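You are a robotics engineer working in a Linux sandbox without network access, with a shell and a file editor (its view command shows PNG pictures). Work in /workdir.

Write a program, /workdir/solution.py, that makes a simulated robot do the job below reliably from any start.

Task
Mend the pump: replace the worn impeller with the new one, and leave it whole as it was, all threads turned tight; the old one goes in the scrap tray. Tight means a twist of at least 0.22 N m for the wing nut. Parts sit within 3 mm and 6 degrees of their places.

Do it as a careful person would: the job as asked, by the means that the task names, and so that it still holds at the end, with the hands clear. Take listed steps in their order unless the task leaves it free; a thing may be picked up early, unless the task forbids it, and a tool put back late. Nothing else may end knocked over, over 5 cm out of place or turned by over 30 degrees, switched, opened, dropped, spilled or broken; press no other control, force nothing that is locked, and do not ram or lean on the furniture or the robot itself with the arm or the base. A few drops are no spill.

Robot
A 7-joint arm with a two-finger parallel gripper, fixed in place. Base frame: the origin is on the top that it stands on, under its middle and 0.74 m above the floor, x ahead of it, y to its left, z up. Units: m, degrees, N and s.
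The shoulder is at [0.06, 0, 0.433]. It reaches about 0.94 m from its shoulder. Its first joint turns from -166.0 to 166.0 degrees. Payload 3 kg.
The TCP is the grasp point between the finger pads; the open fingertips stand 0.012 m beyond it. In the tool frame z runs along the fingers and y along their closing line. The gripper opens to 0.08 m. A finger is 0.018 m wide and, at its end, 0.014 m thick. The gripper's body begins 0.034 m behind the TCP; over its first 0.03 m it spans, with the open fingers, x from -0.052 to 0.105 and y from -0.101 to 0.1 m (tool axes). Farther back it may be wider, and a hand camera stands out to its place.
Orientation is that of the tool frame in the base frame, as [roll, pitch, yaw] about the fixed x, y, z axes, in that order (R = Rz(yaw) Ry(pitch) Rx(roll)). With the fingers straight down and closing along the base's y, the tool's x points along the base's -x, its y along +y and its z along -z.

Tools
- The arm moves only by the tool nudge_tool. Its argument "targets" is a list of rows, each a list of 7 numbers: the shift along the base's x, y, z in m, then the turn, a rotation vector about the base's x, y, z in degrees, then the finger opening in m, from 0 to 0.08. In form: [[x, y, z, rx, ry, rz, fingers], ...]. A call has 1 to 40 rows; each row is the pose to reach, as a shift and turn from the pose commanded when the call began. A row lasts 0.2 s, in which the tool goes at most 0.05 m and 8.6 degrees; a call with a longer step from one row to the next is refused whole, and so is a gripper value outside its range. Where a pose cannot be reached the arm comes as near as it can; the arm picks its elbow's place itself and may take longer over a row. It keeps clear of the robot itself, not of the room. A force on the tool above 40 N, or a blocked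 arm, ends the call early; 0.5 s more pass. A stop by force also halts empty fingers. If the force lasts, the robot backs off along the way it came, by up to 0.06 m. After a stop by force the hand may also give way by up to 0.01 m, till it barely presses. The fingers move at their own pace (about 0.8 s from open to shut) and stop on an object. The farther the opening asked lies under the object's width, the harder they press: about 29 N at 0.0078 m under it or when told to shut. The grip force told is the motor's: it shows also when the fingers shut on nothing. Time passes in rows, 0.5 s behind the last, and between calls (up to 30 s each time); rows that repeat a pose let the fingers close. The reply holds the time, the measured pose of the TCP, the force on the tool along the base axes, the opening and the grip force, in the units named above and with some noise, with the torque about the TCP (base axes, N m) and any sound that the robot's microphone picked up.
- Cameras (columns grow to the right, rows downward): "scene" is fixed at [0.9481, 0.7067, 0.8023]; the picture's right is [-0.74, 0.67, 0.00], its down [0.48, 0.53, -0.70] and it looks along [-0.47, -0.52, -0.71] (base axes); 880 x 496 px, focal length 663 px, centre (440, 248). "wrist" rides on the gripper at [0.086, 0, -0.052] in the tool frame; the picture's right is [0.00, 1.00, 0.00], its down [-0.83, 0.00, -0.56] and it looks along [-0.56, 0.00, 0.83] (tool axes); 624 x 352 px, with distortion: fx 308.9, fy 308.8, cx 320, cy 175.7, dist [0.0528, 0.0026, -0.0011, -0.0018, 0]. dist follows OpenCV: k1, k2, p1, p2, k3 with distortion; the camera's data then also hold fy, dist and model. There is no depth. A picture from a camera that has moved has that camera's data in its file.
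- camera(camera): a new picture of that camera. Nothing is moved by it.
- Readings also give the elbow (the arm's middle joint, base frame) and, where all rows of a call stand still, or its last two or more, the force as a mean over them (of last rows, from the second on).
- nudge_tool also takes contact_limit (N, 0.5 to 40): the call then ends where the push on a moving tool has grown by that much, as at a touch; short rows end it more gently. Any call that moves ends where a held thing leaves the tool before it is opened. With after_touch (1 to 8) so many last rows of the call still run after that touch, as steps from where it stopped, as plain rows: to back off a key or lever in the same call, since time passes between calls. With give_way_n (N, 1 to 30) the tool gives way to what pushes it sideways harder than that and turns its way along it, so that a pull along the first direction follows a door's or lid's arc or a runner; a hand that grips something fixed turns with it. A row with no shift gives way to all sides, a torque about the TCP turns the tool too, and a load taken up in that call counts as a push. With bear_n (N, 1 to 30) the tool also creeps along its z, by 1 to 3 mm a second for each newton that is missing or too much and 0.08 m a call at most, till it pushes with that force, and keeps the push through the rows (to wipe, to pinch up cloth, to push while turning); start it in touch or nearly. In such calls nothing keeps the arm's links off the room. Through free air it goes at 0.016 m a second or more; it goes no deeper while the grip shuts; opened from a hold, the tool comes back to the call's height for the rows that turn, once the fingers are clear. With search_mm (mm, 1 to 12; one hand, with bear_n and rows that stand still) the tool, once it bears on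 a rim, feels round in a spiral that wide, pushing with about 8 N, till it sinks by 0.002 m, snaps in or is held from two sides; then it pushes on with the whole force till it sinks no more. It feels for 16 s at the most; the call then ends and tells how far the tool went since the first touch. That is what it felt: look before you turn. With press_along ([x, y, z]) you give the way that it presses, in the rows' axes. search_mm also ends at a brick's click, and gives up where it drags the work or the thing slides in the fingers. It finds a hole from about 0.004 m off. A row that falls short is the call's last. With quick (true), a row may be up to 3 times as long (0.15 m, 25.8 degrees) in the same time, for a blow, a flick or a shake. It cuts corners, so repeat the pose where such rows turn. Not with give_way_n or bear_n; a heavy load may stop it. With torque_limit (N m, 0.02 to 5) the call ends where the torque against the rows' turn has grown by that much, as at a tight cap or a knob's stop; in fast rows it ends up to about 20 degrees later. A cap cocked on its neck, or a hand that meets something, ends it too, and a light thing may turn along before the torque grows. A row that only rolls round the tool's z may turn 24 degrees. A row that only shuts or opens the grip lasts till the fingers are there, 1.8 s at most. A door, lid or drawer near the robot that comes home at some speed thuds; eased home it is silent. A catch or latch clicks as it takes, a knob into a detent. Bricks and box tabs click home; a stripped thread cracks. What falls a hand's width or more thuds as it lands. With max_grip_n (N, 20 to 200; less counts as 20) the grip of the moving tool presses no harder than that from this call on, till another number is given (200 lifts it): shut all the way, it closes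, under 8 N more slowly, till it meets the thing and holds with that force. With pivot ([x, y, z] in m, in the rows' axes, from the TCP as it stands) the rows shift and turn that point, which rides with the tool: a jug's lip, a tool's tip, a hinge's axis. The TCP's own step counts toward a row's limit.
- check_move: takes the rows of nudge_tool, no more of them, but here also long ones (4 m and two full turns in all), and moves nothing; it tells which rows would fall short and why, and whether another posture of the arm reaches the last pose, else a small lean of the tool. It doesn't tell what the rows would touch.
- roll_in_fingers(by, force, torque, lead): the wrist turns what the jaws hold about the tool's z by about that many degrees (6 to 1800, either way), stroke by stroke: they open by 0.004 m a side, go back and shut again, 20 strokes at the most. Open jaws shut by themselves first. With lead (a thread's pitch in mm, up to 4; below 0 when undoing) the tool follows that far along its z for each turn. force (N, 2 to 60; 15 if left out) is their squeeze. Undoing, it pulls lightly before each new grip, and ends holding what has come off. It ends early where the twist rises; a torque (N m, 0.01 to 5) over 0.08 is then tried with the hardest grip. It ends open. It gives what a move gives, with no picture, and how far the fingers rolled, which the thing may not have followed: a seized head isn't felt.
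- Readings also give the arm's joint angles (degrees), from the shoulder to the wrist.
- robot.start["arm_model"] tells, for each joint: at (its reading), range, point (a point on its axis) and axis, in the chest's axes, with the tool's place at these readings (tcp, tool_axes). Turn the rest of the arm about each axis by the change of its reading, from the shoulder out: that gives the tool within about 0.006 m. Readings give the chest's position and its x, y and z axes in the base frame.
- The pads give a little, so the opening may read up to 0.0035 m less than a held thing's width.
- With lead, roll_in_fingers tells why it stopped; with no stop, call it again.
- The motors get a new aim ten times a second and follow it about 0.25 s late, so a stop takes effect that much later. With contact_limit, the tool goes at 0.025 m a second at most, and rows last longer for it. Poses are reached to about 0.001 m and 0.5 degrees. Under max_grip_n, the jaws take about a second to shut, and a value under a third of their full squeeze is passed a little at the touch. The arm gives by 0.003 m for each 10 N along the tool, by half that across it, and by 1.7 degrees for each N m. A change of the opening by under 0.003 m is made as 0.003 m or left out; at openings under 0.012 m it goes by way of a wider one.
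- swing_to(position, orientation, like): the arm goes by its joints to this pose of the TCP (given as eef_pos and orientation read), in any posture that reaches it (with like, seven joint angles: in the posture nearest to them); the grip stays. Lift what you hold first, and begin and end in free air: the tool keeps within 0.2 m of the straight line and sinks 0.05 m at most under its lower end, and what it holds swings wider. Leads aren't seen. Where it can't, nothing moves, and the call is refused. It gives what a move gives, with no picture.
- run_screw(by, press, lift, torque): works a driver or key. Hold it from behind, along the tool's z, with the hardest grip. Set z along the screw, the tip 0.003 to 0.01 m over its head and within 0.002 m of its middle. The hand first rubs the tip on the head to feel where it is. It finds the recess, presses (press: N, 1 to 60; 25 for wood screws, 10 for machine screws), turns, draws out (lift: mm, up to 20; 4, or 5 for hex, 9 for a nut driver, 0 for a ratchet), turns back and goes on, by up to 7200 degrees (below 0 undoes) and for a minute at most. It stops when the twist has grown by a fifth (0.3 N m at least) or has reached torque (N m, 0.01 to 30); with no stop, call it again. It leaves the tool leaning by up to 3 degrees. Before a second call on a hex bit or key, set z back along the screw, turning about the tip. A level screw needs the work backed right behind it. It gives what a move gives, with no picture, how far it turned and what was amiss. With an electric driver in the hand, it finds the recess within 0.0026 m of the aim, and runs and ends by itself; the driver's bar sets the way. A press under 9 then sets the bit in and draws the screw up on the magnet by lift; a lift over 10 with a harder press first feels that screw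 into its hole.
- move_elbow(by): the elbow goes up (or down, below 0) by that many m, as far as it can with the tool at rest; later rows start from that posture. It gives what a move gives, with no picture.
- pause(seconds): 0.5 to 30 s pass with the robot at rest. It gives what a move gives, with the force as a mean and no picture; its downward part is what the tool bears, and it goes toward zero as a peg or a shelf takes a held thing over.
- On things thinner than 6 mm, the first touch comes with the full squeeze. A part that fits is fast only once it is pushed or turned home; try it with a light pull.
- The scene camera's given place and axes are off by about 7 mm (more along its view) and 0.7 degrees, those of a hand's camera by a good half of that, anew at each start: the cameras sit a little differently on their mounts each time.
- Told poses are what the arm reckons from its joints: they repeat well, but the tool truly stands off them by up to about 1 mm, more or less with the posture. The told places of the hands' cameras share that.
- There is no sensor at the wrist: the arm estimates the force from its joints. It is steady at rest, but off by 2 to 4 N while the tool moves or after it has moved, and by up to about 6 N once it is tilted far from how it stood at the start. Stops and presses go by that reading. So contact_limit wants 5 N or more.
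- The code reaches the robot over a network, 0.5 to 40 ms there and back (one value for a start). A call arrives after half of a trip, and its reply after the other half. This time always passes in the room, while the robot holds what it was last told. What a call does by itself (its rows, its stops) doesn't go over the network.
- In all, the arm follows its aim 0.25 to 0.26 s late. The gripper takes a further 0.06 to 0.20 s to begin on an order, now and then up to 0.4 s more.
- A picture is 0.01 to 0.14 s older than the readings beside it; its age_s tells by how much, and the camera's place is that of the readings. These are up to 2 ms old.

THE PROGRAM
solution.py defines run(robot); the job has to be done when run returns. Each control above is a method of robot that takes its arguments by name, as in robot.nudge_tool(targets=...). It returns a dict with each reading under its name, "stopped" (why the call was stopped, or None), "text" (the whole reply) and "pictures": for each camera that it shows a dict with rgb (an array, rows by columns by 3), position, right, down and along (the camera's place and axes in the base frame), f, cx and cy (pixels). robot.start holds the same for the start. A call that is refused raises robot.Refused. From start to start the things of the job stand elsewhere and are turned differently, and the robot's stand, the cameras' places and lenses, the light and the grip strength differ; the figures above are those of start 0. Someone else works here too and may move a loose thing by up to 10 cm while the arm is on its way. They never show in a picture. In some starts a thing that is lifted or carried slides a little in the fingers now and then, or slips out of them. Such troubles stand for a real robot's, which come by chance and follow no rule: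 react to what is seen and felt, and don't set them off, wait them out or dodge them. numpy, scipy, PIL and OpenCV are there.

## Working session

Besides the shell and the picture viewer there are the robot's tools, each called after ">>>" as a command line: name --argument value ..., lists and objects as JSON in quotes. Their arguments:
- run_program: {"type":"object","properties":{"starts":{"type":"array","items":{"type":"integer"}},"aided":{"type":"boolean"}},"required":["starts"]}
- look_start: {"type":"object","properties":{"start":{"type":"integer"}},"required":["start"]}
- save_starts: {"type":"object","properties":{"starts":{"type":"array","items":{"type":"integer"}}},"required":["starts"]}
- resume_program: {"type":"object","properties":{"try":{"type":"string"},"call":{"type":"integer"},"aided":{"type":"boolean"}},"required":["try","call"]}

Start 0 reads:
time: 0.0
eef_pos: [0.2334, 0.405, 0.3181]
orientation: [-180.0, 0.0, 179.9]
contact_force: [-0.1, 0.0, 0.1]
torque: [0.01, 0.0, 0.0]
width: 0.0799
finger_force: 0.1
joint angles: [63.9, -8.3, 3.0, 146.7, 0.7, 41.6, 66.4]
elbow: [0.072, 0.034, 0.7578]
chest position: [-0.0001, 0.0001, 0.433]
chest axes: [[1.0, -0.0004, 0.0], [0.0004, 1.0, 0.0], [0.0, 0.0, 1.0]]
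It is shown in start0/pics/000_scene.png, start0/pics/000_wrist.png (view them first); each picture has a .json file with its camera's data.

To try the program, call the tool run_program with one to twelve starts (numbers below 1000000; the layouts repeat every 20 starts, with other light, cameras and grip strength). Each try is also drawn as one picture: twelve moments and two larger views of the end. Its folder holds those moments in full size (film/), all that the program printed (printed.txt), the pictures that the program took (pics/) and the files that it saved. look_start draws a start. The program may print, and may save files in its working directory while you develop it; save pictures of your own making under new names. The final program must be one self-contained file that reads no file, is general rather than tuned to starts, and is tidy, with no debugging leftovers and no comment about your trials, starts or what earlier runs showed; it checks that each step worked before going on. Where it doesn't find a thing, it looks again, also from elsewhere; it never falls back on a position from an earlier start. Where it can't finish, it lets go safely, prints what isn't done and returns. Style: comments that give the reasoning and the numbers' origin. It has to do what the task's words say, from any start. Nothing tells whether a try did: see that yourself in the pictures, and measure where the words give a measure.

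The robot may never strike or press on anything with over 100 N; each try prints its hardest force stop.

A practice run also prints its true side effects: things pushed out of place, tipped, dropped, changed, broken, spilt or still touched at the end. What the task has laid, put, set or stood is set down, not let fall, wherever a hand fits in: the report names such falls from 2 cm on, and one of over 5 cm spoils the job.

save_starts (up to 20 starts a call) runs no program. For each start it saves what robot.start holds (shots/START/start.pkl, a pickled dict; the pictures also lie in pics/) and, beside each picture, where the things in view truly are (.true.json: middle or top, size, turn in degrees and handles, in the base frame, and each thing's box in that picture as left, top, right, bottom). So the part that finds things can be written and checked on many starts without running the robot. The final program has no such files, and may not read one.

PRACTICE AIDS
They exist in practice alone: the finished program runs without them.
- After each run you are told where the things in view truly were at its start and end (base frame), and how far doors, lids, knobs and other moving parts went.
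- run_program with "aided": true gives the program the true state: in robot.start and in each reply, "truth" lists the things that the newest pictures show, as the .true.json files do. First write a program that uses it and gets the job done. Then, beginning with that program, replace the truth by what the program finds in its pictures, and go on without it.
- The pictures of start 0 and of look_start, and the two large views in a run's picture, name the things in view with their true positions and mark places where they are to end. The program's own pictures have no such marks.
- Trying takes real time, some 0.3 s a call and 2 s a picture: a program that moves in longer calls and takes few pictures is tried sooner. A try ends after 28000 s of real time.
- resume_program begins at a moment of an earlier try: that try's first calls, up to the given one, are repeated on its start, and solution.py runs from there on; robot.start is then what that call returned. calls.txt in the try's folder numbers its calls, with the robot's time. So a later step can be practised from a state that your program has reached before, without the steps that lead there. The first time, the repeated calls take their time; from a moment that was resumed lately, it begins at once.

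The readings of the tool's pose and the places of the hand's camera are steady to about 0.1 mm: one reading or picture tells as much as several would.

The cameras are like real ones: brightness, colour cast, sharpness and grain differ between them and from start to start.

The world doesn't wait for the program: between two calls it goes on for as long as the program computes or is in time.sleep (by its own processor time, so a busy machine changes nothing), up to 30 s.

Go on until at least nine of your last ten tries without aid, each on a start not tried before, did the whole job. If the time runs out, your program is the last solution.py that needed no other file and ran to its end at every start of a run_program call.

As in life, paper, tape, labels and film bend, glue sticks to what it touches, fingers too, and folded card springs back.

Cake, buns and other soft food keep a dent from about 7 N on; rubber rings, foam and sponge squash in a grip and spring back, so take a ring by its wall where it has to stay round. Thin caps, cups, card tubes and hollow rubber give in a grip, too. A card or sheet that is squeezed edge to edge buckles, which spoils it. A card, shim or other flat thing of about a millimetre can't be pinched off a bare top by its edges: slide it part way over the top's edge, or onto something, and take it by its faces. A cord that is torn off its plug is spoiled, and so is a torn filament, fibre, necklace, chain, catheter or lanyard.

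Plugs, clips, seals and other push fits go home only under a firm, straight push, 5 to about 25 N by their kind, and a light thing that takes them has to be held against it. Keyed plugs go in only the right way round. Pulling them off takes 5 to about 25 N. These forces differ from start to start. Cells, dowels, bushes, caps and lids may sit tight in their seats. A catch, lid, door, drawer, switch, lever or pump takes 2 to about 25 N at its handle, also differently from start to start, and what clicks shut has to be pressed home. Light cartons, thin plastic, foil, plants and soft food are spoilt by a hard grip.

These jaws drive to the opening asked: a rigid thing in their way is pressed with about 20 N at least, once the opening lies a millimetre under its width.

```bash
cd /workdir; ls -laR . | head -50; cat start0/pics/*.json; nproc; free -g; python3 -c "import cv2, numpy, scipy; print(cv2.__version__, numpy.__version__, scipy.__version__)"
```

```text
.:
total 16
drwxr-xr-x  4 agent agent 4096 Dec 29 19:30 .
drwxr-xr-x 22 root  root  4096 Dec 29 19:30 ..
drwxr-xr-x  2 agent agent 4096 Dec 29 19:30 pics
drwxr-xr-x  3 agent agent 4096 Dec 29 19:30 start0

./pics:
total 8
drwxr-xr-x 2 agent agent 4096 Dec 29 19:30 .
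drwxr-xr-x 4 agent agent 4096 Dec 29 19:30 ..

./start0:
total 12
drwxr-xr-x 3 agent agent 4096 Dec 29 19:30 .
drwxr-xr-x 4 agent agent 4096 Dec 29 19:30 ..
drwxr-xr-x 2 agent agent 4096 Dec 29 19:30 pics

./start0/pics:
total 960
drwxr-xr-x 2 agent agent   4096 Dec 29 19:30 .
drwxr-xr-x 3 agent agent   4096 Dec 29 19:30 ..
-rw-r--r-- 1 agent agent    198 Jan  1  1970 000_scene.json
-rw-r--r-- 1 agent agent 660590 Jan  1  1970 000_scene.png
-rw-r--r-- 1 agent agent    274 Jan  1  1970 000_wrist.json
-rw-r--r-- 1 agent agent 300081 Jan  1  1970 000_wrist.png
{"position": [0.9481, 0.7067, 0.8023], "right": [-0.7399, 0.6727, 0.0], "down": [0.4801, 0.5281, -0.7004], "along": [-0.4712, -0.5182, -0.7137], "f": 662.7, "cx": 440.0, "cy": 248.0, "age_s": 0.049}{"position": [0.1472, 0.4055, 0.37], "right": [0.0014, 1.0, -0.0011], "down": [0.8262, -0.0005, 0.5633], "along": [0.5633, -0.0016, -0.8262], "f": 308.9, "cx": 320.0, "cy": 175.7, "fy": 308.8, "dist": [0.0528, 0.0026, -0.0011, -0.0018, 0], "model": "radial", "age_s": 0.041}2
               total        used        free      shared  buff/cache   available
Mem:               3           0           3           0           0           3
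Swap:              0           0           0
4.12.0 2.3.5 1.16.1
```

View /workdir/start0/pics/000_scene.png

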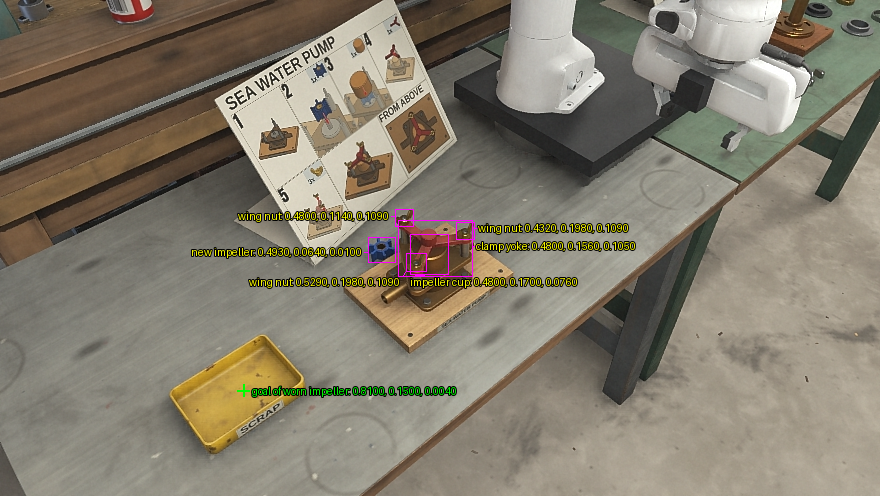

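View /workdir/start0/pics/000_wrist.png

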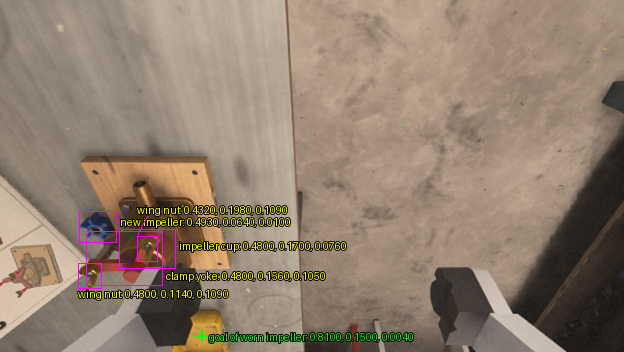

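>>> save_starts --starts '[0,1,2,3,4,5,6,7,8,9,10,11,12,13,14,15,16,17,18,19]'

```text
shots/0: start.pkl, pics/000_scene.true.json, pics/000_wrist.true.json
shots/1: start.pkl, pics/000_scene.true.json, pics/000_wrist.true.json
shots/2: start.pkl, pics/000_scene.true.json, pics/000_wrist.true.json
shots/3: start.pkl, pics/000_scene.true.json, pics/000_wrist.true.json
shots/4: start.pkl, pics/000_scene.true.json, pics/000_wrist.true.json
shots/5: start.pkl, pics/000_scene.true.json, pics/000_wrist.true.json
shots/6: start.pkl, pics/000_scene.true.json, pics/000_wrist.true.json
shots/7: start.pkl, pics/000_scene.true.json, pics/000_wrist.true.json
shots/8: start.pkl, pics/000_scene.true.json, pics/000_wrist.true.json
shots/9: start.pkl, pics/000_scene.true.json, pics/000_wrist.true.json
shots/10: start.pkl, pics/000_scene.true.json, pics/000_wrist.true.json
shots/11: start.pkl, pics/000_scene.true.json, pics/000_wrist.true.json
shots/12: start.pkl, pics/000_scene.true.json, pics/000_wrist.true.json
shots/13: start.pkl, pics/000_scene.true.json, pics/000_wrist.true.json
shots/14: start.pkl, pics/000_scene.true.json, pics/000_wrist.true.json
shots/15: start.pkl, pics/000_scene.true.json, pics/000_wrist.true.json
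shots/16: start.pkl, pics/000_scene.true.json, pics/000_wrist.true.json
shots/17: start.pkl, pics/000_scene.true.json, pics/000_wrist.true.json
shots/18: start.pkl, pics/000_scene.true.json, pics/000_wrist.true.json
shots/19: start.pkl, pics/000_scene.true.json, pics/000_wrist.true.json
```

```bash
cd /workdir; ls -R shots/0; cat shots/0/pics/*.true.json; python3 -c "
import pickle
s=pickle.load(open('shots/0/start.pkl','rb'))
for k,v in s.items():
    if k=='pictures':
        for c,p in v.items(): print(c,{kk:(vv if kk!='rgb' else vv.shape) for kk,vv in p.items()})
    else: print(k,v)
"
python3 -c "
from PIL import Image
for j in range(5):
    W=Image.new('RGB',(1760,992))
    for i in range(4):
        W.paste(Image.open(f'shots/{j*4+i}/pics/000_scene.png'),((i%2)*880,(i//2)*496))
    W.save(f'pics/sheet{j}.png')
"
```

```text
shots/0:
pics
start.pkl

shots/0/pics:
000_scene.json
000_scene.png
000_scene.true.json
000_wrist.json
000_wrist.png
000_wrist.true.json
{"time_s": 0.0, "things": [{"name": "new impeller", "centre": [0.493, 0.064, 0.01], "size": [0.046, 0.042, 0.02], "yaw": -174.0, "tilt": 0, "foot_top_z": [0.0, 0.02], "box": [368, 237, 395, 262]}, {"name": "impeller cup", "centre": [0.48, 0.17, 0.076], "size": [0.058, 0.058, 0.032], "yaw": 180.0, "tilt": 0, "foot_top_z": [0.06, 0.092], "box": [410, 234, 448, 274]}, {"name": "clamp yoke", "centre": [0.48, 0.156, 0.105], "size": [0.117, 0.105, 0.024], "yaw": 180.0, "tilt": 0, "foot_top_z": [0.093, 0.117], "box": [398, 220, 472, 276]}, {"name": "wing nut", "centre": [0.48, 0.114, 0.109], "size": [0.034, 0.016, 0.018], "yaw": 180.0, "tilt": 0, "foot_top_z": [0.1, 0.118], "box": [395, 209, 413, 226]}, {"name": "wing nut", "centre": [0.529, 0.198, 0.109], "size": [0.034, 0.016, 0.018], "yaw": 180.0, "tilt": 0, "foot_top_z":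 [0.1, 0.118], "box": [406, 253, 426, 271]}, {"name": "wing nut", "centre": [0.432, 0.198, 0.109], "size": [0.034, 0.016, 0.018], "yaw": 180.0, "tilt": 0, "foot_top_z": [0.1, 0.118], "box": [456, 222, 474, 239]}, {"name": "pump scrap", "top": [0.81, 0.15, 0.004], "size": [0.144, 0.104], "yaw": 180.0}]}{"time_s": 0.0, "things": [{"name": "new impeller", "centre": [0.493, 0.064, 0.01], "size": [0.046, 0.042, 0.02], "yaw": -174.0, "tilt": 0, "foot_top_z": [0.0, 0.02], "box": [79, 211, 116, 242]}, {"name": "impeller cup", "centre": [0.48, 0.17, 0.076], "size": [0.058, 0.058, 0.032], "yaw": 180.0, "tilt": 0, "foot_top_z": [0.06, 0.092], "box": [119, 229, 175, 268]}, {"name": "clamp yoke", "centre": [0.48, 0.156, 0.105], "size": [0.117, 0.105, 0.024], "yaw": 180.0, "tilt": 0, "foot_top_z": [0.093, 0.117], "box": [86, 231, 162, 285]}, {"name": "wing nut", "centre": [0.48, 0.114, 0.109], "size": [0.034, 0.016, 0.018], "yaw": 180.0, "tilt": 0, "foot_top_z": [0.1, 0.118], "box": [78, 263, 101, 288]}, {"name": "wing nut", "centre": [0.529, 0.198, 0.109], "size": [0.034, 0.016, 0.018], "yaw": 180.0, "tilt": 0, "foot_top_z": [0.1, 0.118]}, {"name": "wing nut", "centre": [0.432, 0.198, 0.109], "size": [0.034, 0.016, 0.018], "yaw": 180.0, "tilt": 0, "foot_top_z": [0.1, 0.118], "box": [137, 236, 157, 261]}, {"name": "pump scrap", "top": [0.81, 0.15, 0.004], "size": [0.144, 0.104], "yaw": 180.0}]}stopped None
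text time: 0.0
eef_pos: [0.2334, 0.405, 0.3181]
orientation: [-180.0, 0.0, 179.9]
contact_force: [-0.1, 0.0, 0.1]
torque: [0.01, 0.0, 0.0]
width: 0.0799
finger_force: 0.1
joint angles: [63.9, -8.3, 3.0, 146.7, 0.7, 41.6, 66.4]
elbow: [0.072, 0.034, 0.7578]
chest position: [-0.0001, 0.0001, 0.433]
chest axes: [[1.0, -0.0004, 0.0], [0.0004, 1.0, 0.0], [0.0, 0.0, 1.0]]
time 0.0
eef_pos [0.2334, 0.405, 0.3181]
orientation [-180.0, 0.0, 179.9]
contact_force [-0.1, 0.0, 0.1]
torque [0.01, 0.0, 0.0]
width 0.0799
finger_force 0.1
joint angles [63.9, -8.3, 3.0, 146.7, 0.7, 41.6, 66.4]
elbow [0.072, 0.034, 0.7578]
chest position [-0.0001, 0.0001, 0.433]
chest axes [[1.0, -0.0004, 0.0], [0.0004, 1.0, 0.0], [0.0, 0.0, 1.0]]
scene {'position': array([0.9481, 0.7067, 0.8023]), 'right': array([-0.7399,  0.6727,  0.    ]), 'down': array([ 0.4801,  0.5281, -0.7004]), 'along': array([-0.4712, -0.5182, -0.7137]), 'f': 662.7, 'cx': 440.0, 'cy': 248.0, 'age_s': 0.049, 'rgb': (496, 880, 3)}
wrist {'position': array([0.1472, 0.4055, 0.37  ]), 'right': array([ 0.0014,  1.    , -0.0011]), 'down': array([ 8.262e-01, -5.000e-04,  5.633e-01]), 'along': array([ 0.5633, -0.0016, -0.8262]), 'f': 308.9, 'cx': 320.0, 'cy': 175.7, 'fy': 308.8, 'dist': array([ 0.0528,  0.0026, -0.0011, -0.0018,  0.    ]), 'model': 'radial', 'age_s': 0.041, 'rgb': (352, 624, 3)}
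arm_model {'at': [63.86, -8.28, 3.01, 146.7, 0.68, 41.6, 66.37], 'range': [[-164.0, 164.0], [-99.0, 99.0], [-164.0, 164.0], [6.0, 174.0], [-164.0, 164.0], [-33.0, 179.0], [-209.0, 119.0]], 'point': [[0.06, 0.0, 0.0], [0.06, 0.0, 0.0], [0.0399, -0.0409, 0.3127], [0.072, 0.0342, 0.3246], [0.1981, 0.3245, 0.092], [0.1981, 0.3245, 0.092], [0.2334, 0.4051, -0.015]], 'axis': [[0.0, 0.0, 1.0], [-0.8977, 0.4406, 0.0], [-0.0635, -0.1293, 0.9896], [-0.9194, 0.3934, -0.0076], [0.2662, 0.6078, -0.7482], [-0.9159, 0.4015, 0.0003], [-0.0005, -0.0005, -1.0]], 'slides': [False, False, False, False, False, False, False], 'tcp': [0.2333, 0.405, -0.115], 'tool_axes': [[-1.0, 0.0008, 0.0005], [0.0008, 1.0, -0.0005], [-0.0005, -0.0005, -1.0]]}
```

View /workdir/pics/sheet0.png

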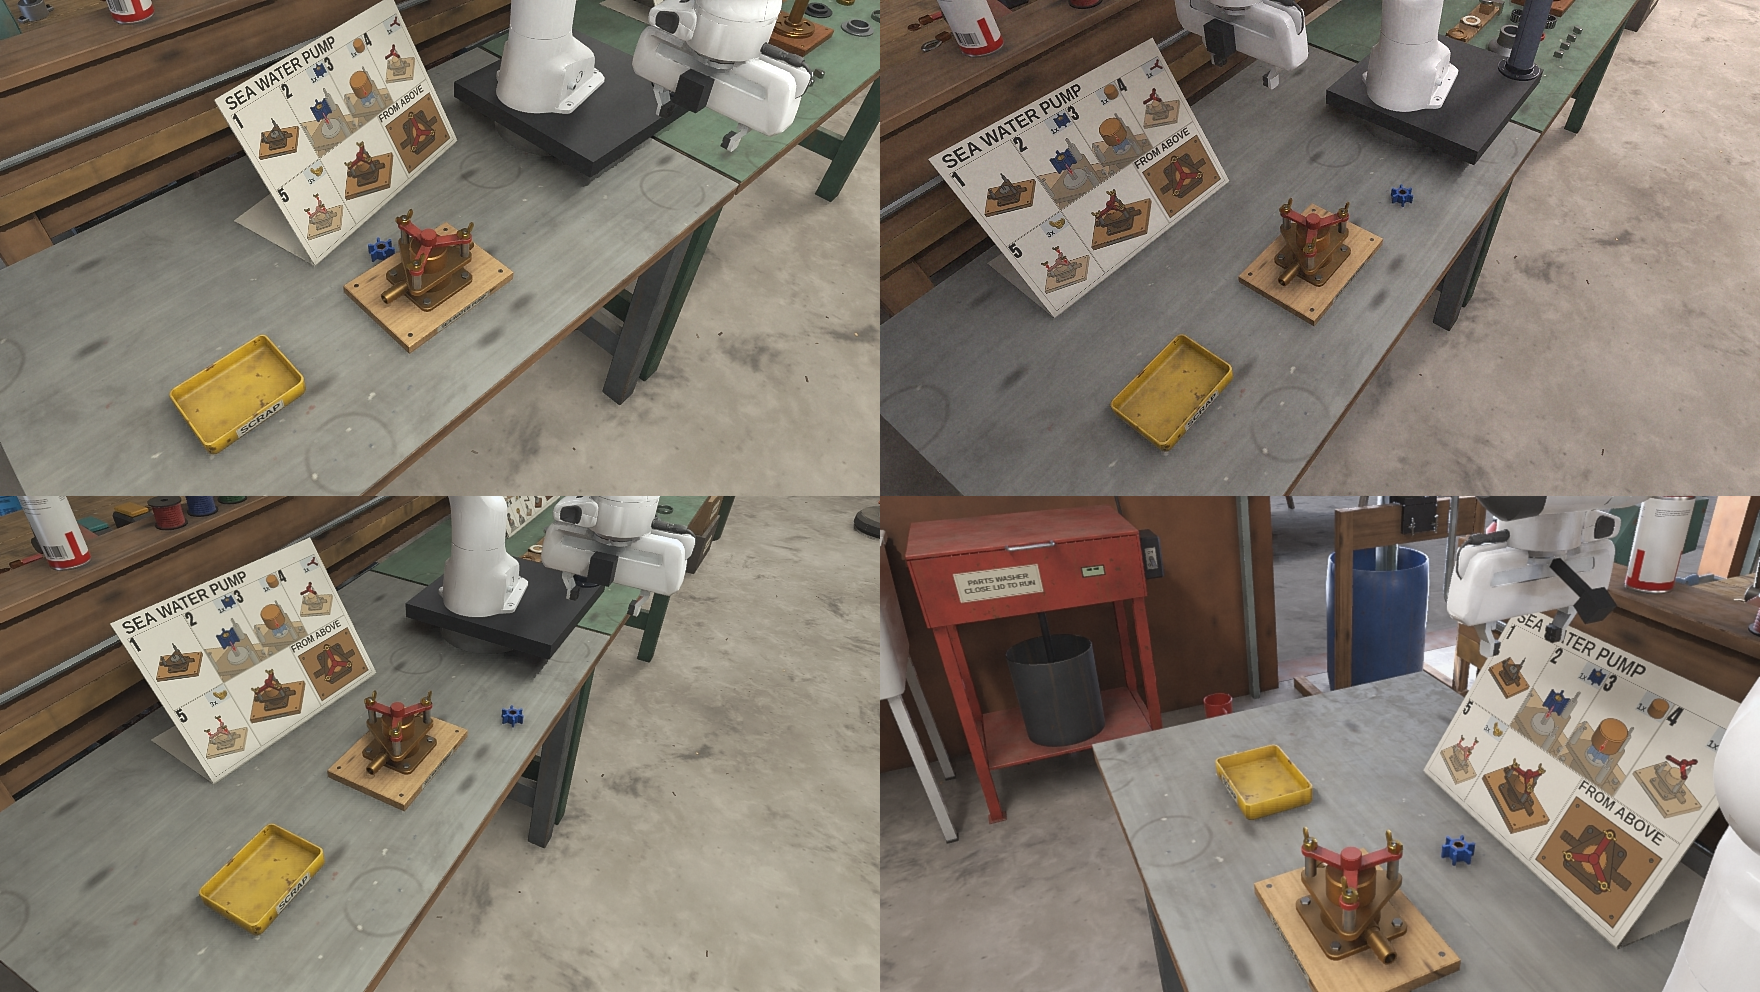

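View /workdir/pics/sheet1.png

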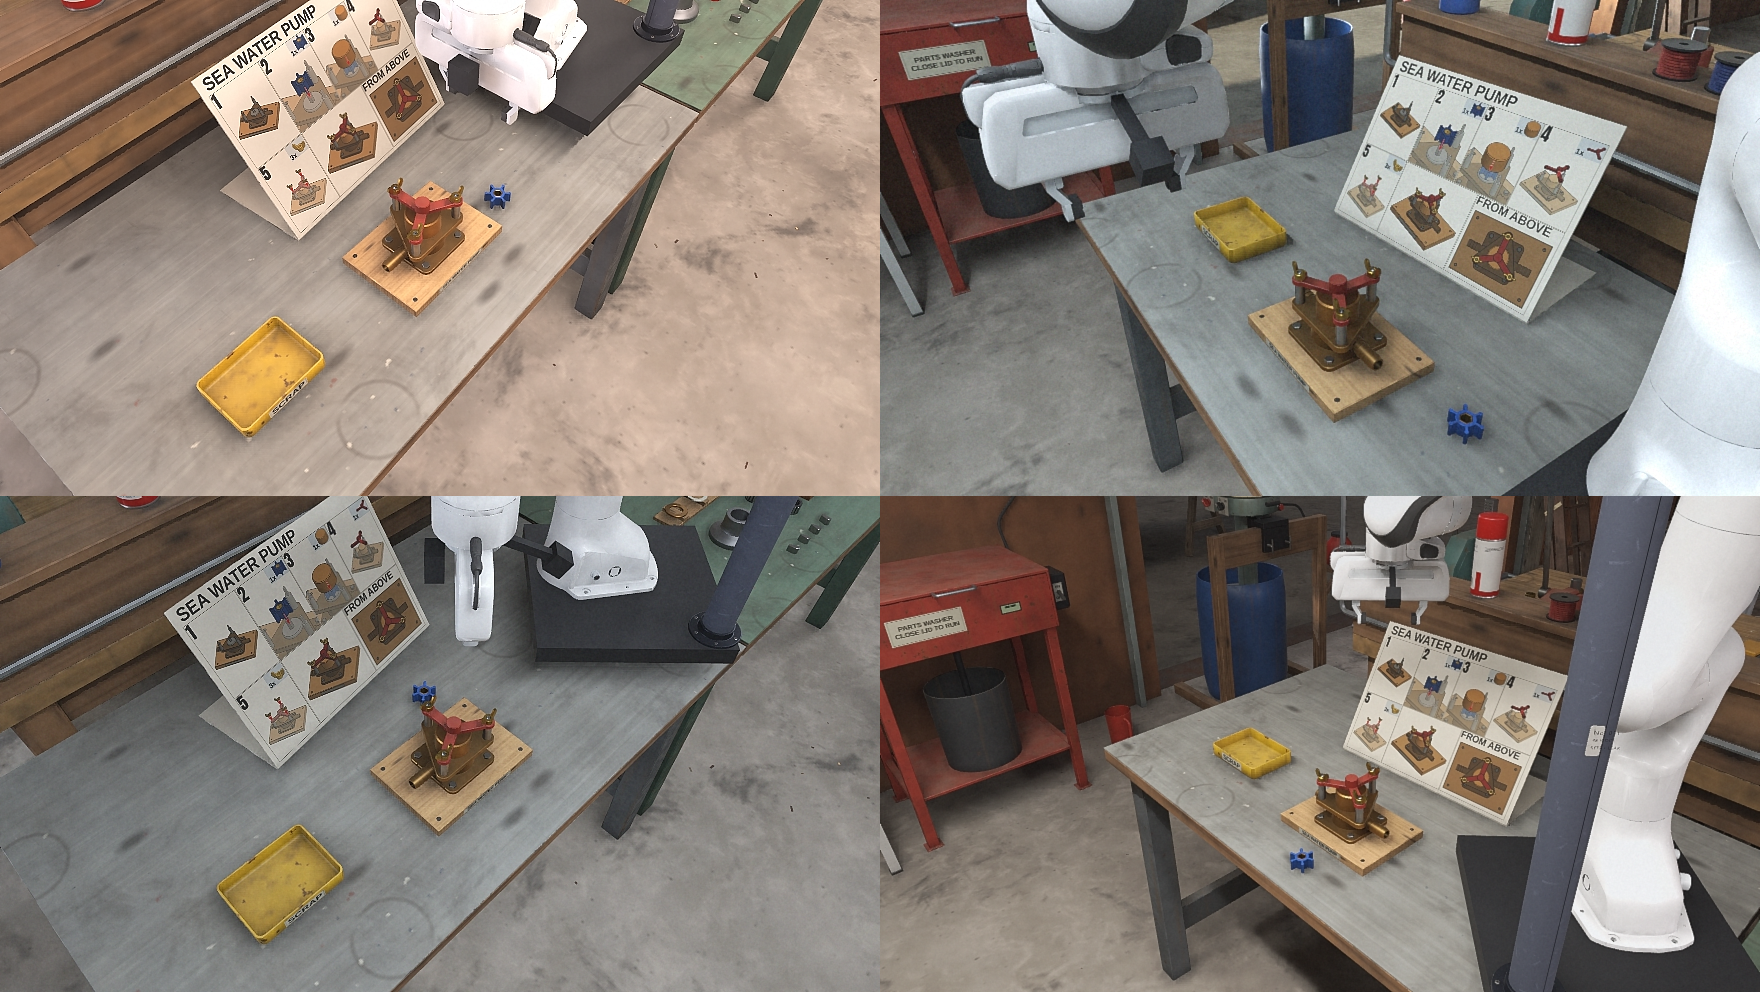

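```bash
cd /workdir; python3 -c "
import json,pickle
for i in range(20):
    s=pickle.load(open(f'shots/{i}/start.pkl','rb'))
    t=json.load(open(f'shots/{i}/pics/000_scene.true.json'))
    print(i,s['eef_pos'],s['orientation'],s['joint angles'],s['chest position'],s['pictures']['scene']['position'],s['pictures']['scene']['f'])
    for x in t['things']: print('   ',x['name'],x.get('centre',x.get('top')),x['size'],x['yaw'])
" | head -90
```

```text
0 [0.2334, 0.405, 0.3181] [-180.0, 0.0, 179.9] [63.9, -8.3, 3.0, 146.7, 0.7, 41.6, 66.4] [-0.0001, 0.0001, 0.433] [0.9481 0.7067 0.8023] 662.7
    new impeller [0.493, 0.064, 0.01] [0.046, 0.042, 0.02] -174.0
    impeller cup [0.48, 0.17, 0.076] [0.058, 0.058, 0.032] 180.0
    clamp yoke [0.48, 0.156, 0.105] [0.117, 0.105, 0.024] 180.0
    wing nut [0.48, 0.114, 0.109] [0.034, 0.016, 0.018] 180.0
    wing nut [0.529, 0.198, 0.109] [0.034, 0.016, 0.018] 180.0
    wing nut [0.432, 0.198, 0.109] [0.034, 0.016, 0.018] 180.0
    pump scrap [0.81, 0.15, 0.004] [0.144, 0.104] 180.0
1 [0.4826, -0.049, 0.3548] [180.0, 0.0, 180.0] [-6.6, -14.9, 0.0, 147.3, 0.0, 47.6, -6.6] [-0.0001, 0.0, 0.4329] [1.0285 0.4524 0.8115] 591.3
    new impeller [0.244, 0.119, 0.01] [0.046, 0.042, 0.02] 36.0
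    impeller cup [0.48, 0.07, 0.076] [0.058, 0.058, 0.032] 180.0
    clamp yoke [0.48, 0.056, 0.105] [0.117, 0.105, 0.024] 180.0
    wing nut [0.48, 0.014, 0.109] [0.034, 0.016, 0.018] -180.0
    wing nut [0.528, 0.098, 0.109] [0.034, 0.016, 0.018] -180.0
    wing nut [0.432, 0.098, 0.109] [0.034, 0.016, 0.018] -180.0
    pump scrap [0.81, 0.05, 0.004] [0.144, 0.104] 180.0
    pump leaflet [0.611, -0.294, 0.133] [0.42, 0.193, 0.265] 178.0
    wire spool [0.418, -0.477, 0.323] [0.06, 0.06, 0.045] -125.0
2 [0.3098, 0.3378, 0.3096] [180.0, 0.0, 179.9] [51.0, -10.6, 2.6, 150.8, 0.8, 39.8, 53.0] [-0.0, -0.0001, 0.4329] [1.1142 0.5219 0.7277] 582.3
    new impeller [0.283, 0.202, 0.01] [0.046, 0.042, 0.02] -150.0
    impeller cup [0.48, 0.07, 0.076] [0.058, 0.058, 0.032] 180.0
    clamp yoke [0.48, 0.056, 0.105] [0.117, 0.105, 0.024] 180.0
    wing nut [0.48, 0.014, 0.109] [0.034, 0.016, 0.018] 180.0
    wing nut [0.529, 0.098, 0.109] [0.034, 0.016, 0.018] 180.0
    wing nut [0.432, 0.098, 0.109] [0.034, 0.016, 0.018] 180.0
    pump scrap [0.81, 0.05, 0.004] [0.144, 0.104] 180.0
3 [0.4694, -0.1223, 0.3139] [-180.0, 0.0, -180.0] [16.0, -11.8, -33.4, 149.2, -9.8, 41.1, -9.5] [0.0001, 0.0, 0.4329] [-0.1052  0.4118  0.6102] 681.4
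    new impeller [0.484, -0.076, 0.01] [0.046, 0.042, 0.02] -50.0
    impeller cup [0.43, 0.12, 0.076] [0.058, 0.058, 0.032] 180.0
    clamp yoke [0.43, 0.106, 0.105] [0.117, 0.105, 0.024] 180.0
    wing nut [0.43, 0.064, 0.109] [0.034, 0.016, 0.018] -180.0
    wing nut [0.478, 0.148, 0.109] [0.034, 0.016, 0.018] -180.0
    wing nut [0.382, 0.148, 0.109] [0.034, 0.016, 0.018] -180.0
    pump scrap [0.76, 0.1, 0.004] [0.144, 0.104] 180.0
    pump leaflet [0.471, -0.241, 0.133] [0.42, 0.193, 0.265] 178.0
    wire spool [0.368, -0.427, 0.323] [0.06, 0.06, 0.045] -125.0
    penetrating oil can [0.57, -0.44, 0.381] [0.066, 0.066, 0.162] 0.0
    lid [0.57, -0.44, 0.453] [0.066, 0.066, 0.046] 0.0
4 [0.4045, 0.1645, 0.2949] [180.0, 0.0, 179.9] [23.5, -15.1, 2.2, 158.2, 1.0, 36.9, 24.9] [0.0, -0.0, 0.4329] [0.9655 0.5572 0.8757] 657.2
    new impeller [0.319, 0.151, 0.01] [0.046, 0.042, 0.02] 9.0
    impeller cup [0.48, 0.12, 0.076] [0.058, 0.058, 0.032] 180.0
    clamp yoke [0.48, 0.106, 0.105] [0.117, 0.105, 0.024] 180.0
    wing nut [0.48, 0.064, 0.109] [0.034, 0.016, 0.018] 180.0
    wing nut [0.529, 0.148, 0.109] [0.034, 0.016, 0.018] 180.0
    wing nut [0.432, 0.148, 0.109] [0.034, 0.016, 0.018] 180.0
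    pump scrap [0.81, 0.1, 0.004] [0.144, 0.104] 180.0
    pump leaflet [0.403, -0.16, 0.133] [0.42, 0.193, 0.265] -176.0
5 [0.4592, 0.3199, 0.3295] [180.0, 0.0, 180.0] [38.3, 1.7, 0.4, 132.7, 0.0, 45.6, 38.8] [0.0, -0.0002, 0.4329] [-0.0637  0.4488  0.599 ] 634.0
    new impeller [0.277, 0.025, 0.01] [0.046, 0.042, 0.02] 138.0
    impeller cup [0.48, 0.07, 0.076] [0.058, 0.058, 0.032] 180.0
    clamp yoke [0.48, 0.056, 0.105] [0.117, 0.105, 0.024] 180.0
    wing nut [0.48, 0.014, 0.109] [0.034, 0.016, 0.018] 180.0
    wing nut [0.529, 0.098, 0.109] [0.034, 0.016, 0.018] 180.0
    wing nut [0.432, 0.098, 0.109] [0.034, 0.016, 0.018] 180.0
    pump scrap [0.81, 0.05, 0.004] [0.144, 0.104] 180.0
6 [0.277, 0.4214, 0.3785] [-180.0, 0.0, -180.0] [59.8, -8.9, 2.9, 137.0, 0.6, 51.8, 62.3] [-0.0, -0.0001, 0.433] [0.3109 0.9992 0.8927] 651.9
    new impeller [0.34, 0.243, 0.01] [0.046, 0.042, 0.02] 87.0
    impeller cup [0.29, 0.389, 0.076] [0.058, 0.058, 0.032] -135.0
    clamp yoke [0.3, 0.379, 0.105] [0.117, 0.105, 0.024] -135.0
    wing nut [0.33, 0.349, 0.109] [0.034, 0.016, 0.018] -135.0
    wing nut [0.304, 0.443, 0.109] [0.034, 0.016, 0.018] -135.0
    wing nut [0.236, 0.374, 0.109] [0.034, 0.016, 0.018] -135.0
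    pump scrap [0.537, 0.608, 0.004] [0.144, 0.104] -135.0
7 [0.4144, 0.3291, 0.3761] [180.0, 0.0, -180.0] [39.3, -7.0, 3.6, 135.4, 0.6, 51.6, 42.4] [0.0, 0.0002, 0.4329] [-0.7506  0.3968  0.7856] 681.4
    new impeller [0.182, 0.474, 0.01] [0.046, 0.042, 0.02] -173.0
    impeller cup [0.29, 0.389, 0.076] [0.058, 0.058, 0.032] -135.0
    clamp yoke [0.3, 0.379, 0.105] [0.117, 0.105, 0.024] -135.0
    wing nut [0.329, 0.349, 0.109] [0.034, 0.016, 0.018] -135.0
    wing nut [0.304, 0.443, 0.109] [0.034, 0.016, 0.018] -135.0
    wing nut [0.236, 0.374, 0.109] [0.034, 0.016, 0.018] -135.0
    pump scrap [0.537, 0.608, 0.004] [0.144, 0.104] -135.0
    pump leaflet [0.517, 0.187, 0.133] [0.42, 0.193, 0.265] -132.0
    wire spool [0.633, -0.042, 0.323] [0.06, 0.06, 0.045] -80.0
    penetrating oil can [0.785, 0.092, 0.381] [0.066, 0.066, 0.162] 45.0
    lid [0.785, 0.092, 0.453] [0.066, 0.066, 0.046] 45.0
8 [0.5306, -0.0627, 0.3511] [180.0, 0.0, -180.0] [26.4, -7.5, -33.8, 138.6, -5.6, 47.8, -3.4] [-0.0, 0.0, 0.433] [1.2747 0.1902 0.6176] 516.3
    new impeller [0.267, 0.219, 0.01] [0.046, 0.042, 0.02] 6.0
    impeller cup [0.48, 0.17, 0.076] [0.058, 0.058, 0.032] 180.0
    clamp yoke [0.48, 0.156, 0.105] [0.117, 0.105, 0.024] 180.0
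    wing nut [0.48, 0.114, 0.109] [0.034, 0.016, 0.018] -180.0
    wing nut [0.528, 0.198, 0.109] [0.034, 0.016, 0.018] -180.0
    wing nut [0.432, 0.198, 0.109] [0.034, 0.016, 0.018] -180.0
    pump scrap [0.81, 0.15, 0.004] [0.144, 0.104] 180.0
    pump leaflet [0.517, -0.121, 0.133] [0.42, 0.193, 0.265] 165.0
    wire spool [0.418, -0.377, 0.323] [0.06, 0.06, 0.045] -125.0
    penetrating oil can [0.62, -0.39, 0.381] [0.066, 0.066, 0.162] 0.0
    wire spool [0.34, -0.377, 0.323] [0.06, 0.06, 0.045] 139.0
    wire spool [0.26, -0.377, 0.323] [0.06, 0.06, 0.045] 117.0
9 [-0.1021, 0.3982, 0.3894] [-180.0, 0.0, 180.0] [98.5, -17.8, 13.3, 143.9, 5.0, 53.5, 108.2] [0.0, -0.0001, 0.433] [0.4062 1.2015 0.7057] 534.5
    new impeller [0.348, 0.395, 0.01] [0.046, 0.042, 0.02] 94.0Exception ignored on flushing sys.stdout:
BrokenPipeError: [Errno 32] Broken pipe
```

```bash
cd /workdir; python3 -c "
import json,pickle,numpy as np
for i in range(20):
    s=pickle.load(open(f'shots/{i}/start.pkl','rb'))
    t=json.load(open(f'shots/{i}/pics/000_scene.true.json'))['things']+json.load(open(f'shots/{i}/pics/000_wrist.true.json'))['things']
    d={}
    for x in t: d.setdefault(x['name'],x)
    g=lambda n:(d[n].get('centre',d[n].get('top'))[:2],d[n]['yaw']) if n in d else None
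    print(i,s['eef_pos'],'cup',g('impeller cup'),'new',g('new impeller'),'tray',g('pump scrap'),'leaf',g('pump leaflet'),np.round(s['pictures']['scene']['position'],2))
"
python3 -c "
from PIL import Image
W=Image.new('RGB',(1980,1488))
for i in range(12):
    W.paste(Image.open(f'shots/{8+i}/pics/000_scene.png').resize((660,372)),((i%3)*660,(i//3)*372))
W.save(f'pics/sheetb.png')
"
```

```text
0 [0.2334, 0.405, 0.3181] cup ([0.48, 0.17], 180.0) new ([0.493, 0.064], -174.0) tray ([0.81, 0.15], 180.0) leaf None [0.95 0.71 0.8 ]
1 [0.4826, -0.049, 0.3548] cup ([0.48, 0.07], 180.0) new ([0.244, 0.119], 36.0) tray ([0.81, 0.05], 180.0) leaf ([0.611, -0.294], 178.0) [1.03 0.45 0.81]
2 [0.3098, 0.3378, 0.3096] cup ([0.48, 0.07], 180.0) new ([0.283, 0.202], -150.0) tray ([0.81, 0.05], 180.0) leaf None [1.11 0.52 0.73]
3 [0.4694, -0.1223, 0.3139] cup ([0.43, 0.12], 180.0) new ([0.484, -0.076], -50.0) tray ([0.76, 0.1], 180.0) leaf ([0.471, -0.241], 178.0) [-0.11  0.41  0.61]
4 [0.4045, 0.1645, 0.2949] cup ([0.48, 0.12], 180.0) new ([0.319, 0.151], 9.0) tray ([0.81, 0.1], 180.0) leaf ([0.403, -0.16], -176.0) [0.97 0.56 0.88]
5 [0.4592, 0.3199, 0.3295] cup ([0.48, 0.07], 180.0) new ([0.277, 0.025], 138.0) tray ([0.81, 0.05], 180.0) leaf None [-0.06  0.45  0.6 ]
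6 [0.277, 0.4214, 0.3785] cup ([0.29, 0.389], -135.0) new ([0.34, 0.243], 87.0) tray ([0.537, 0.608], -135.0) leaf None [0.31 1.   0.89]
7 [0.4144, 0.3291, 0.3761] cup ([0.29, 0.389], -135.0) new ([0.182, 0.474], -173.0) tray ([0.537, 0.608], -135.0) leaf ([0.517, 0.187], -132.0) [-0.75  0.4   0.79]
8 [0.5306, -0.0627, 0.3511] cup ([0.48, 0.17], 180.0) new ([0.267, 0.219], 6.0) tray ([0.81, 0.15], 180.0) leaf ([0.517, -0.121], 165.0) [1.27 0.19 0.62]
9 [-0.1021, 0.3982, 0.3894] cup ([0.219, 0.46], -135.0) new ([0.348, 0.395], 94.0) tray ([0.467, 0.679], -135.0) leaf None [0.41 1.2  0.71]
10 [0.3164, 0.3478, 0.3798] cup ([0.48, 0.17], 180.0) new ([0.447, 0.304], 4.0) tray ([0.81, 0.15], 180.0) leaf None [0.92 0.74 0.85]
11 [0.3483, 0.252, 0.3551] cup ([0.48, 0.17], 180.0) new ([0.194, 0.269], -36.0) tray ([0.81, 0.15], 180.0) leaf None [1.08 0.48 0.83]
12 [0.1046, -0.5406, 0.3012] cup ([0.389, -0.29], 135.0) new ([0.265, -0.348], -117.0) tray ([0.608, -0.537], 135.0) leaf ([0.264, -0.568], 131.0) [0.36 0.21 0.72]
13 [0.4935, 0.1404, 0.3301] cup ([0.48, 0.07], 180.0) new ([0.348, 0.201], 165.0) tray ([0.81, 0.05], 180.0) leaf ([0.416, -0.232], 163.0) [1.27 0.09 0.71]
14 [0.4373, 0.3484, 0.334] cup ([0.48, 0.12], 180.0) new ([0.658, 0.019], 36.0) tray ([0.81, 0.1], 180.0) leaf None [1.23 0.48 1.18]
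15 [0.0723, -0.5289, 0.3651] cup ([0.07, -0.48], 90.0) new ([0.064, -0.23], 173.0) tray ([0.05, -0.81], 90.0) leaf ([-0.174, -0.433], 94.0) [0.45 0.01 0.76]
16 [0.4954, 0.1845, 0.3013] cup ([0.43, 0.12], 180.0) new ([0.484, -0.027], -164.0) tray ([0.76, 0.1], 180.0) leaf None [0.9  0.5  0.91]
17 [0.4511, 0.0183, 0.3202] cup ([0.361, 0.318], -135.0) new ([0.356, 0.092], -113.0) tray ([0.608, 0.538], -135.0) leaf ([0.669, 0.167], -140.0) [-0.47  0.43  0.98]
18 [0.4493, 0.2903, 0.3583] cup ([0.43, 0.17], 180.0) new ([0.235, 0.107], 137.0) tray ([0.76, 0.15], 180.0) leaf None [1.51 0.4  0.81]
19 [0.4695, -0.1239, 0.3082] cup ([0.43, 0.07], 180.0) new ([0.237, 0.187], -95.0) tray ([0.76, 0.05], 180.0) leaf ([0.401, -0.21], -171.0) [0.04 0.4  0.9 ]
```

View /workdir/pics/sheetb.png

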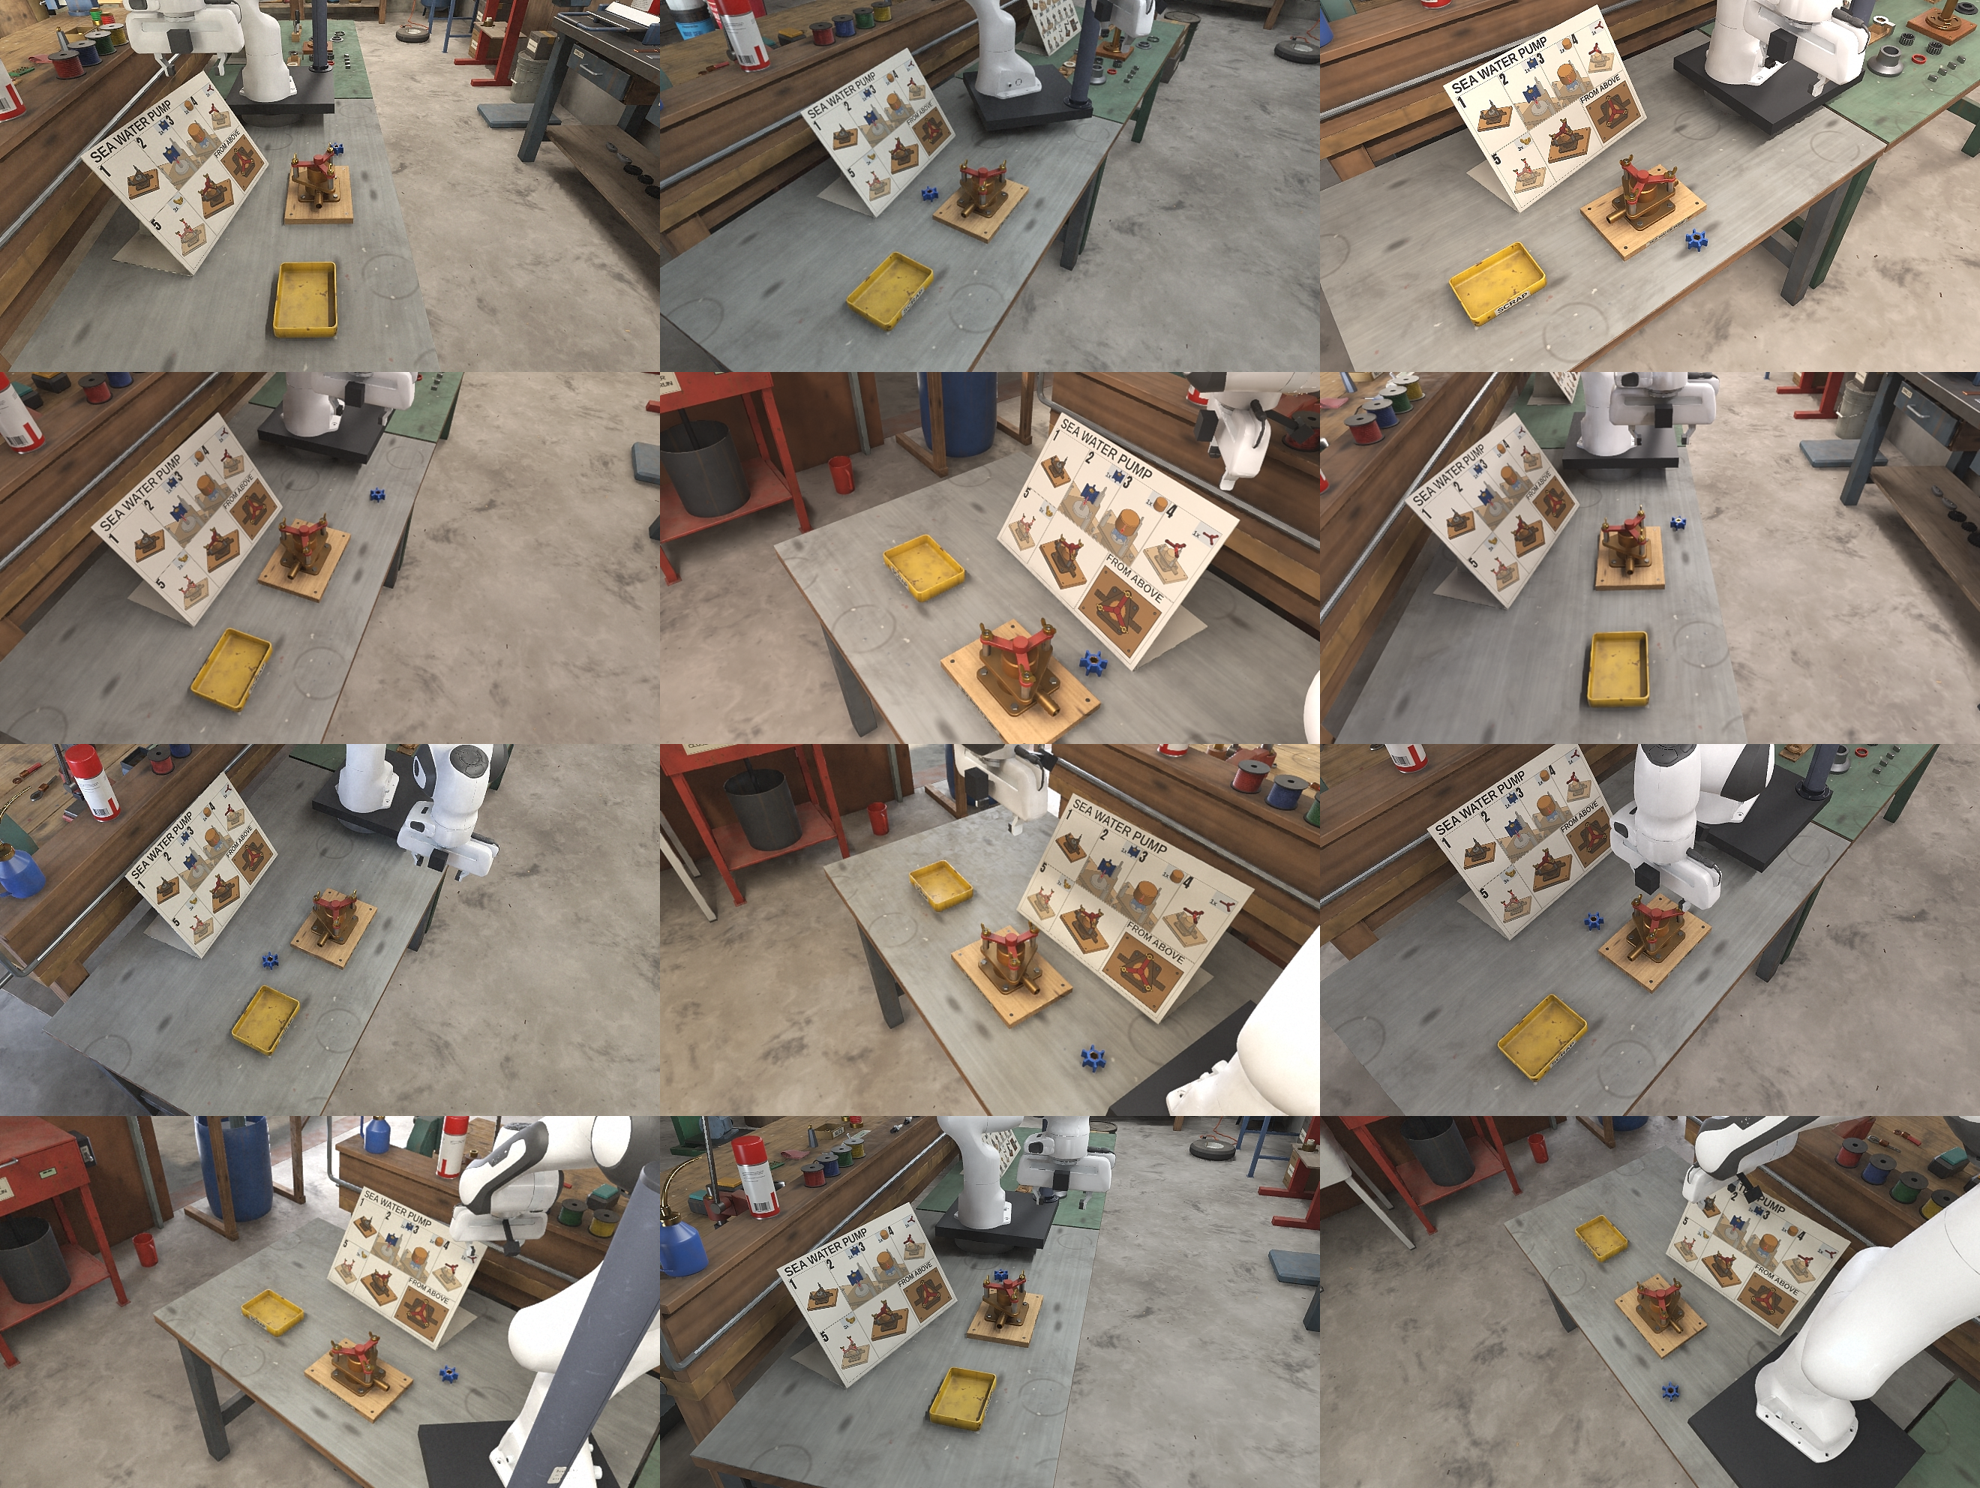

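```bash
mkdir -p /workdir/dev; cd /workdir; cat > dev/base.py <<'EOF'
import numpy as np, cv2, pickle
from scipy.spatial.transform import Rotation as Rot

def down(yaw, pitch=0.0):
    """tool down; yaw = direction in which the camera looks"""
    return Rot.from_euler('z', yaw, degrees=True) * Rot.from_euler('y', -pitch, degrees=True) * Rot.from_euler('xyz', [180, 0, 180], degrees=True)

class Arm:
    def __init__(s, robot):
        s.r = robot; s.last = robot.start; s.grip = 0.08 if robot.start['finger_force'] < 3 else 0.0; s.n = 0
    @property
    def p(s): return np.array(s.last['eef_pos'])
    @property
    def R(s): return Rot.from_euler('xyz', s.last['orientation'], degrees=True)
    def show(s, tag=''):
        l = s.last
        print(tag, 't', l['time'], 'p', l['eef_pos'], 'o', l['orientation'], 'F', l['contact_force'], 'T', l['torque'], 'w', l['width'], 'ff', l['finger_force'], 'j', l['joint angles'], 'STOP' if l['stopped'] else '', l['stopped'] or '')
    def call(s, name, **k):
        s.last = getattr(s.r, name)(**k); return s.last
    def go(s, p=None, R=None, grip=None, step=0.04, turn=8.0, hold=0, **k):
        if grip is not None: s.grip = grip
        d = np.zeros(3) if p is None else np.array(p) - s.p
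        w = np.zeros(3) if R is None else (R * s.R.inv()).as_rotvec(degrees=True)
        n = max(1, int(np.ceil(max(np.linalg.norm(d) / step, np.linalg.norm(w) / turn))))
        while n > 0:
            m = min(n, 40 - hold)
            rows = [[*(d * (i + 1) / n), *(w * (i + 1) / n), s.grip] for i in range(m)]
            if m == n: rows += [rows[-1]] * hold
            s.call('nudge_tool', targets=[[float(x) for x in r] for r in rows], **k)
            if s.last['stopped']: break
            d = d * (n - m) / n; w = w * (n - m) / n; n -= m
        return s.last
    def pic(s, name, cam='wrist'):
        r = s.r.camera(camera=cam)
        p = r['pictures'][cam]
        pickle.dump({'pic': p, 'p': s.p, 'R': s.R.as_matrix(), 'truth': r.get('truth'), 'last': {k: v for k, v in s.last.items() if k != 'pictures'}}, open(f'{name}.pkl', 'wb'))
        cv2.imwrite(f'{name}.png', p['rgb'][..., ::-1])
        return p
    def look(s, target, dist, yaw, pitch=0):
        R = down(yaw, pitch)
        cam = np.array(target) - dist * R.apply([-0.56, 0, 0.83])
        return s.go(cam - R.apply([0.086, 0, -0.052]), R, hold=1)
EOF
cat dev/base.py > solution.py; cat >> solution.py <<'EOF'

def run(robot):
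    a = Arm(robot)
    print(robot.start['truth'])
    c = np.array([0.48, 0.07, 0.08])
    a.go([0.45, 0.07, 0.35], down(0)); print(a.last['text']); print(a.last.keys(), a.last['pictures'].keys())
    a.look([0.611, -0.294, 0.14], 0.30, -90, 20); a.show(); a.pic('leaf')
    a.look([0.70, -0.294, 0.18], 0.19, -90, 20); a.show(); a.pic('leaf1')
    a.look([0.55, -0.294, 0.18], 0.19, -90, 20); a.show(); a.pic('leaf2')
    a.go([0.45, 0.07, 0.30], down(-60))
    a.look(c, 0.17, -60, 0); a.show(); a.pic('p0')
    a.look(c, 0.17, 0, 0); a.show(); a.pic('p1')
    a.look(c + [0, 0, 0.02], 0.15, 0, -34); a.show(); a.pic('p2')
    a.look(c, 0.17, 0, 0)
    a.look(c, 0.17, 60, 0); a.show(); a.pic('p3')
    a.look(c, 0.17, 150, 0); a.show(); a.pic('p4')
    a.look(c, 0.18, 150, 25); a.show(); a.pic('p5')
    a.go([0.45, 0.07, 0.30], down(60))
    a.go([0.3, 0.07, 0.30], down(0))
    a.look([0.244, 0.119, 0.02], 0.14, 30, -34); a.show(); a.pic('i0')
    a.look([0.244, 0.119, 0.02], 0.14, 30, 0); a.show(); a.pic('i1')
EOF
```

```text
(no output)
```

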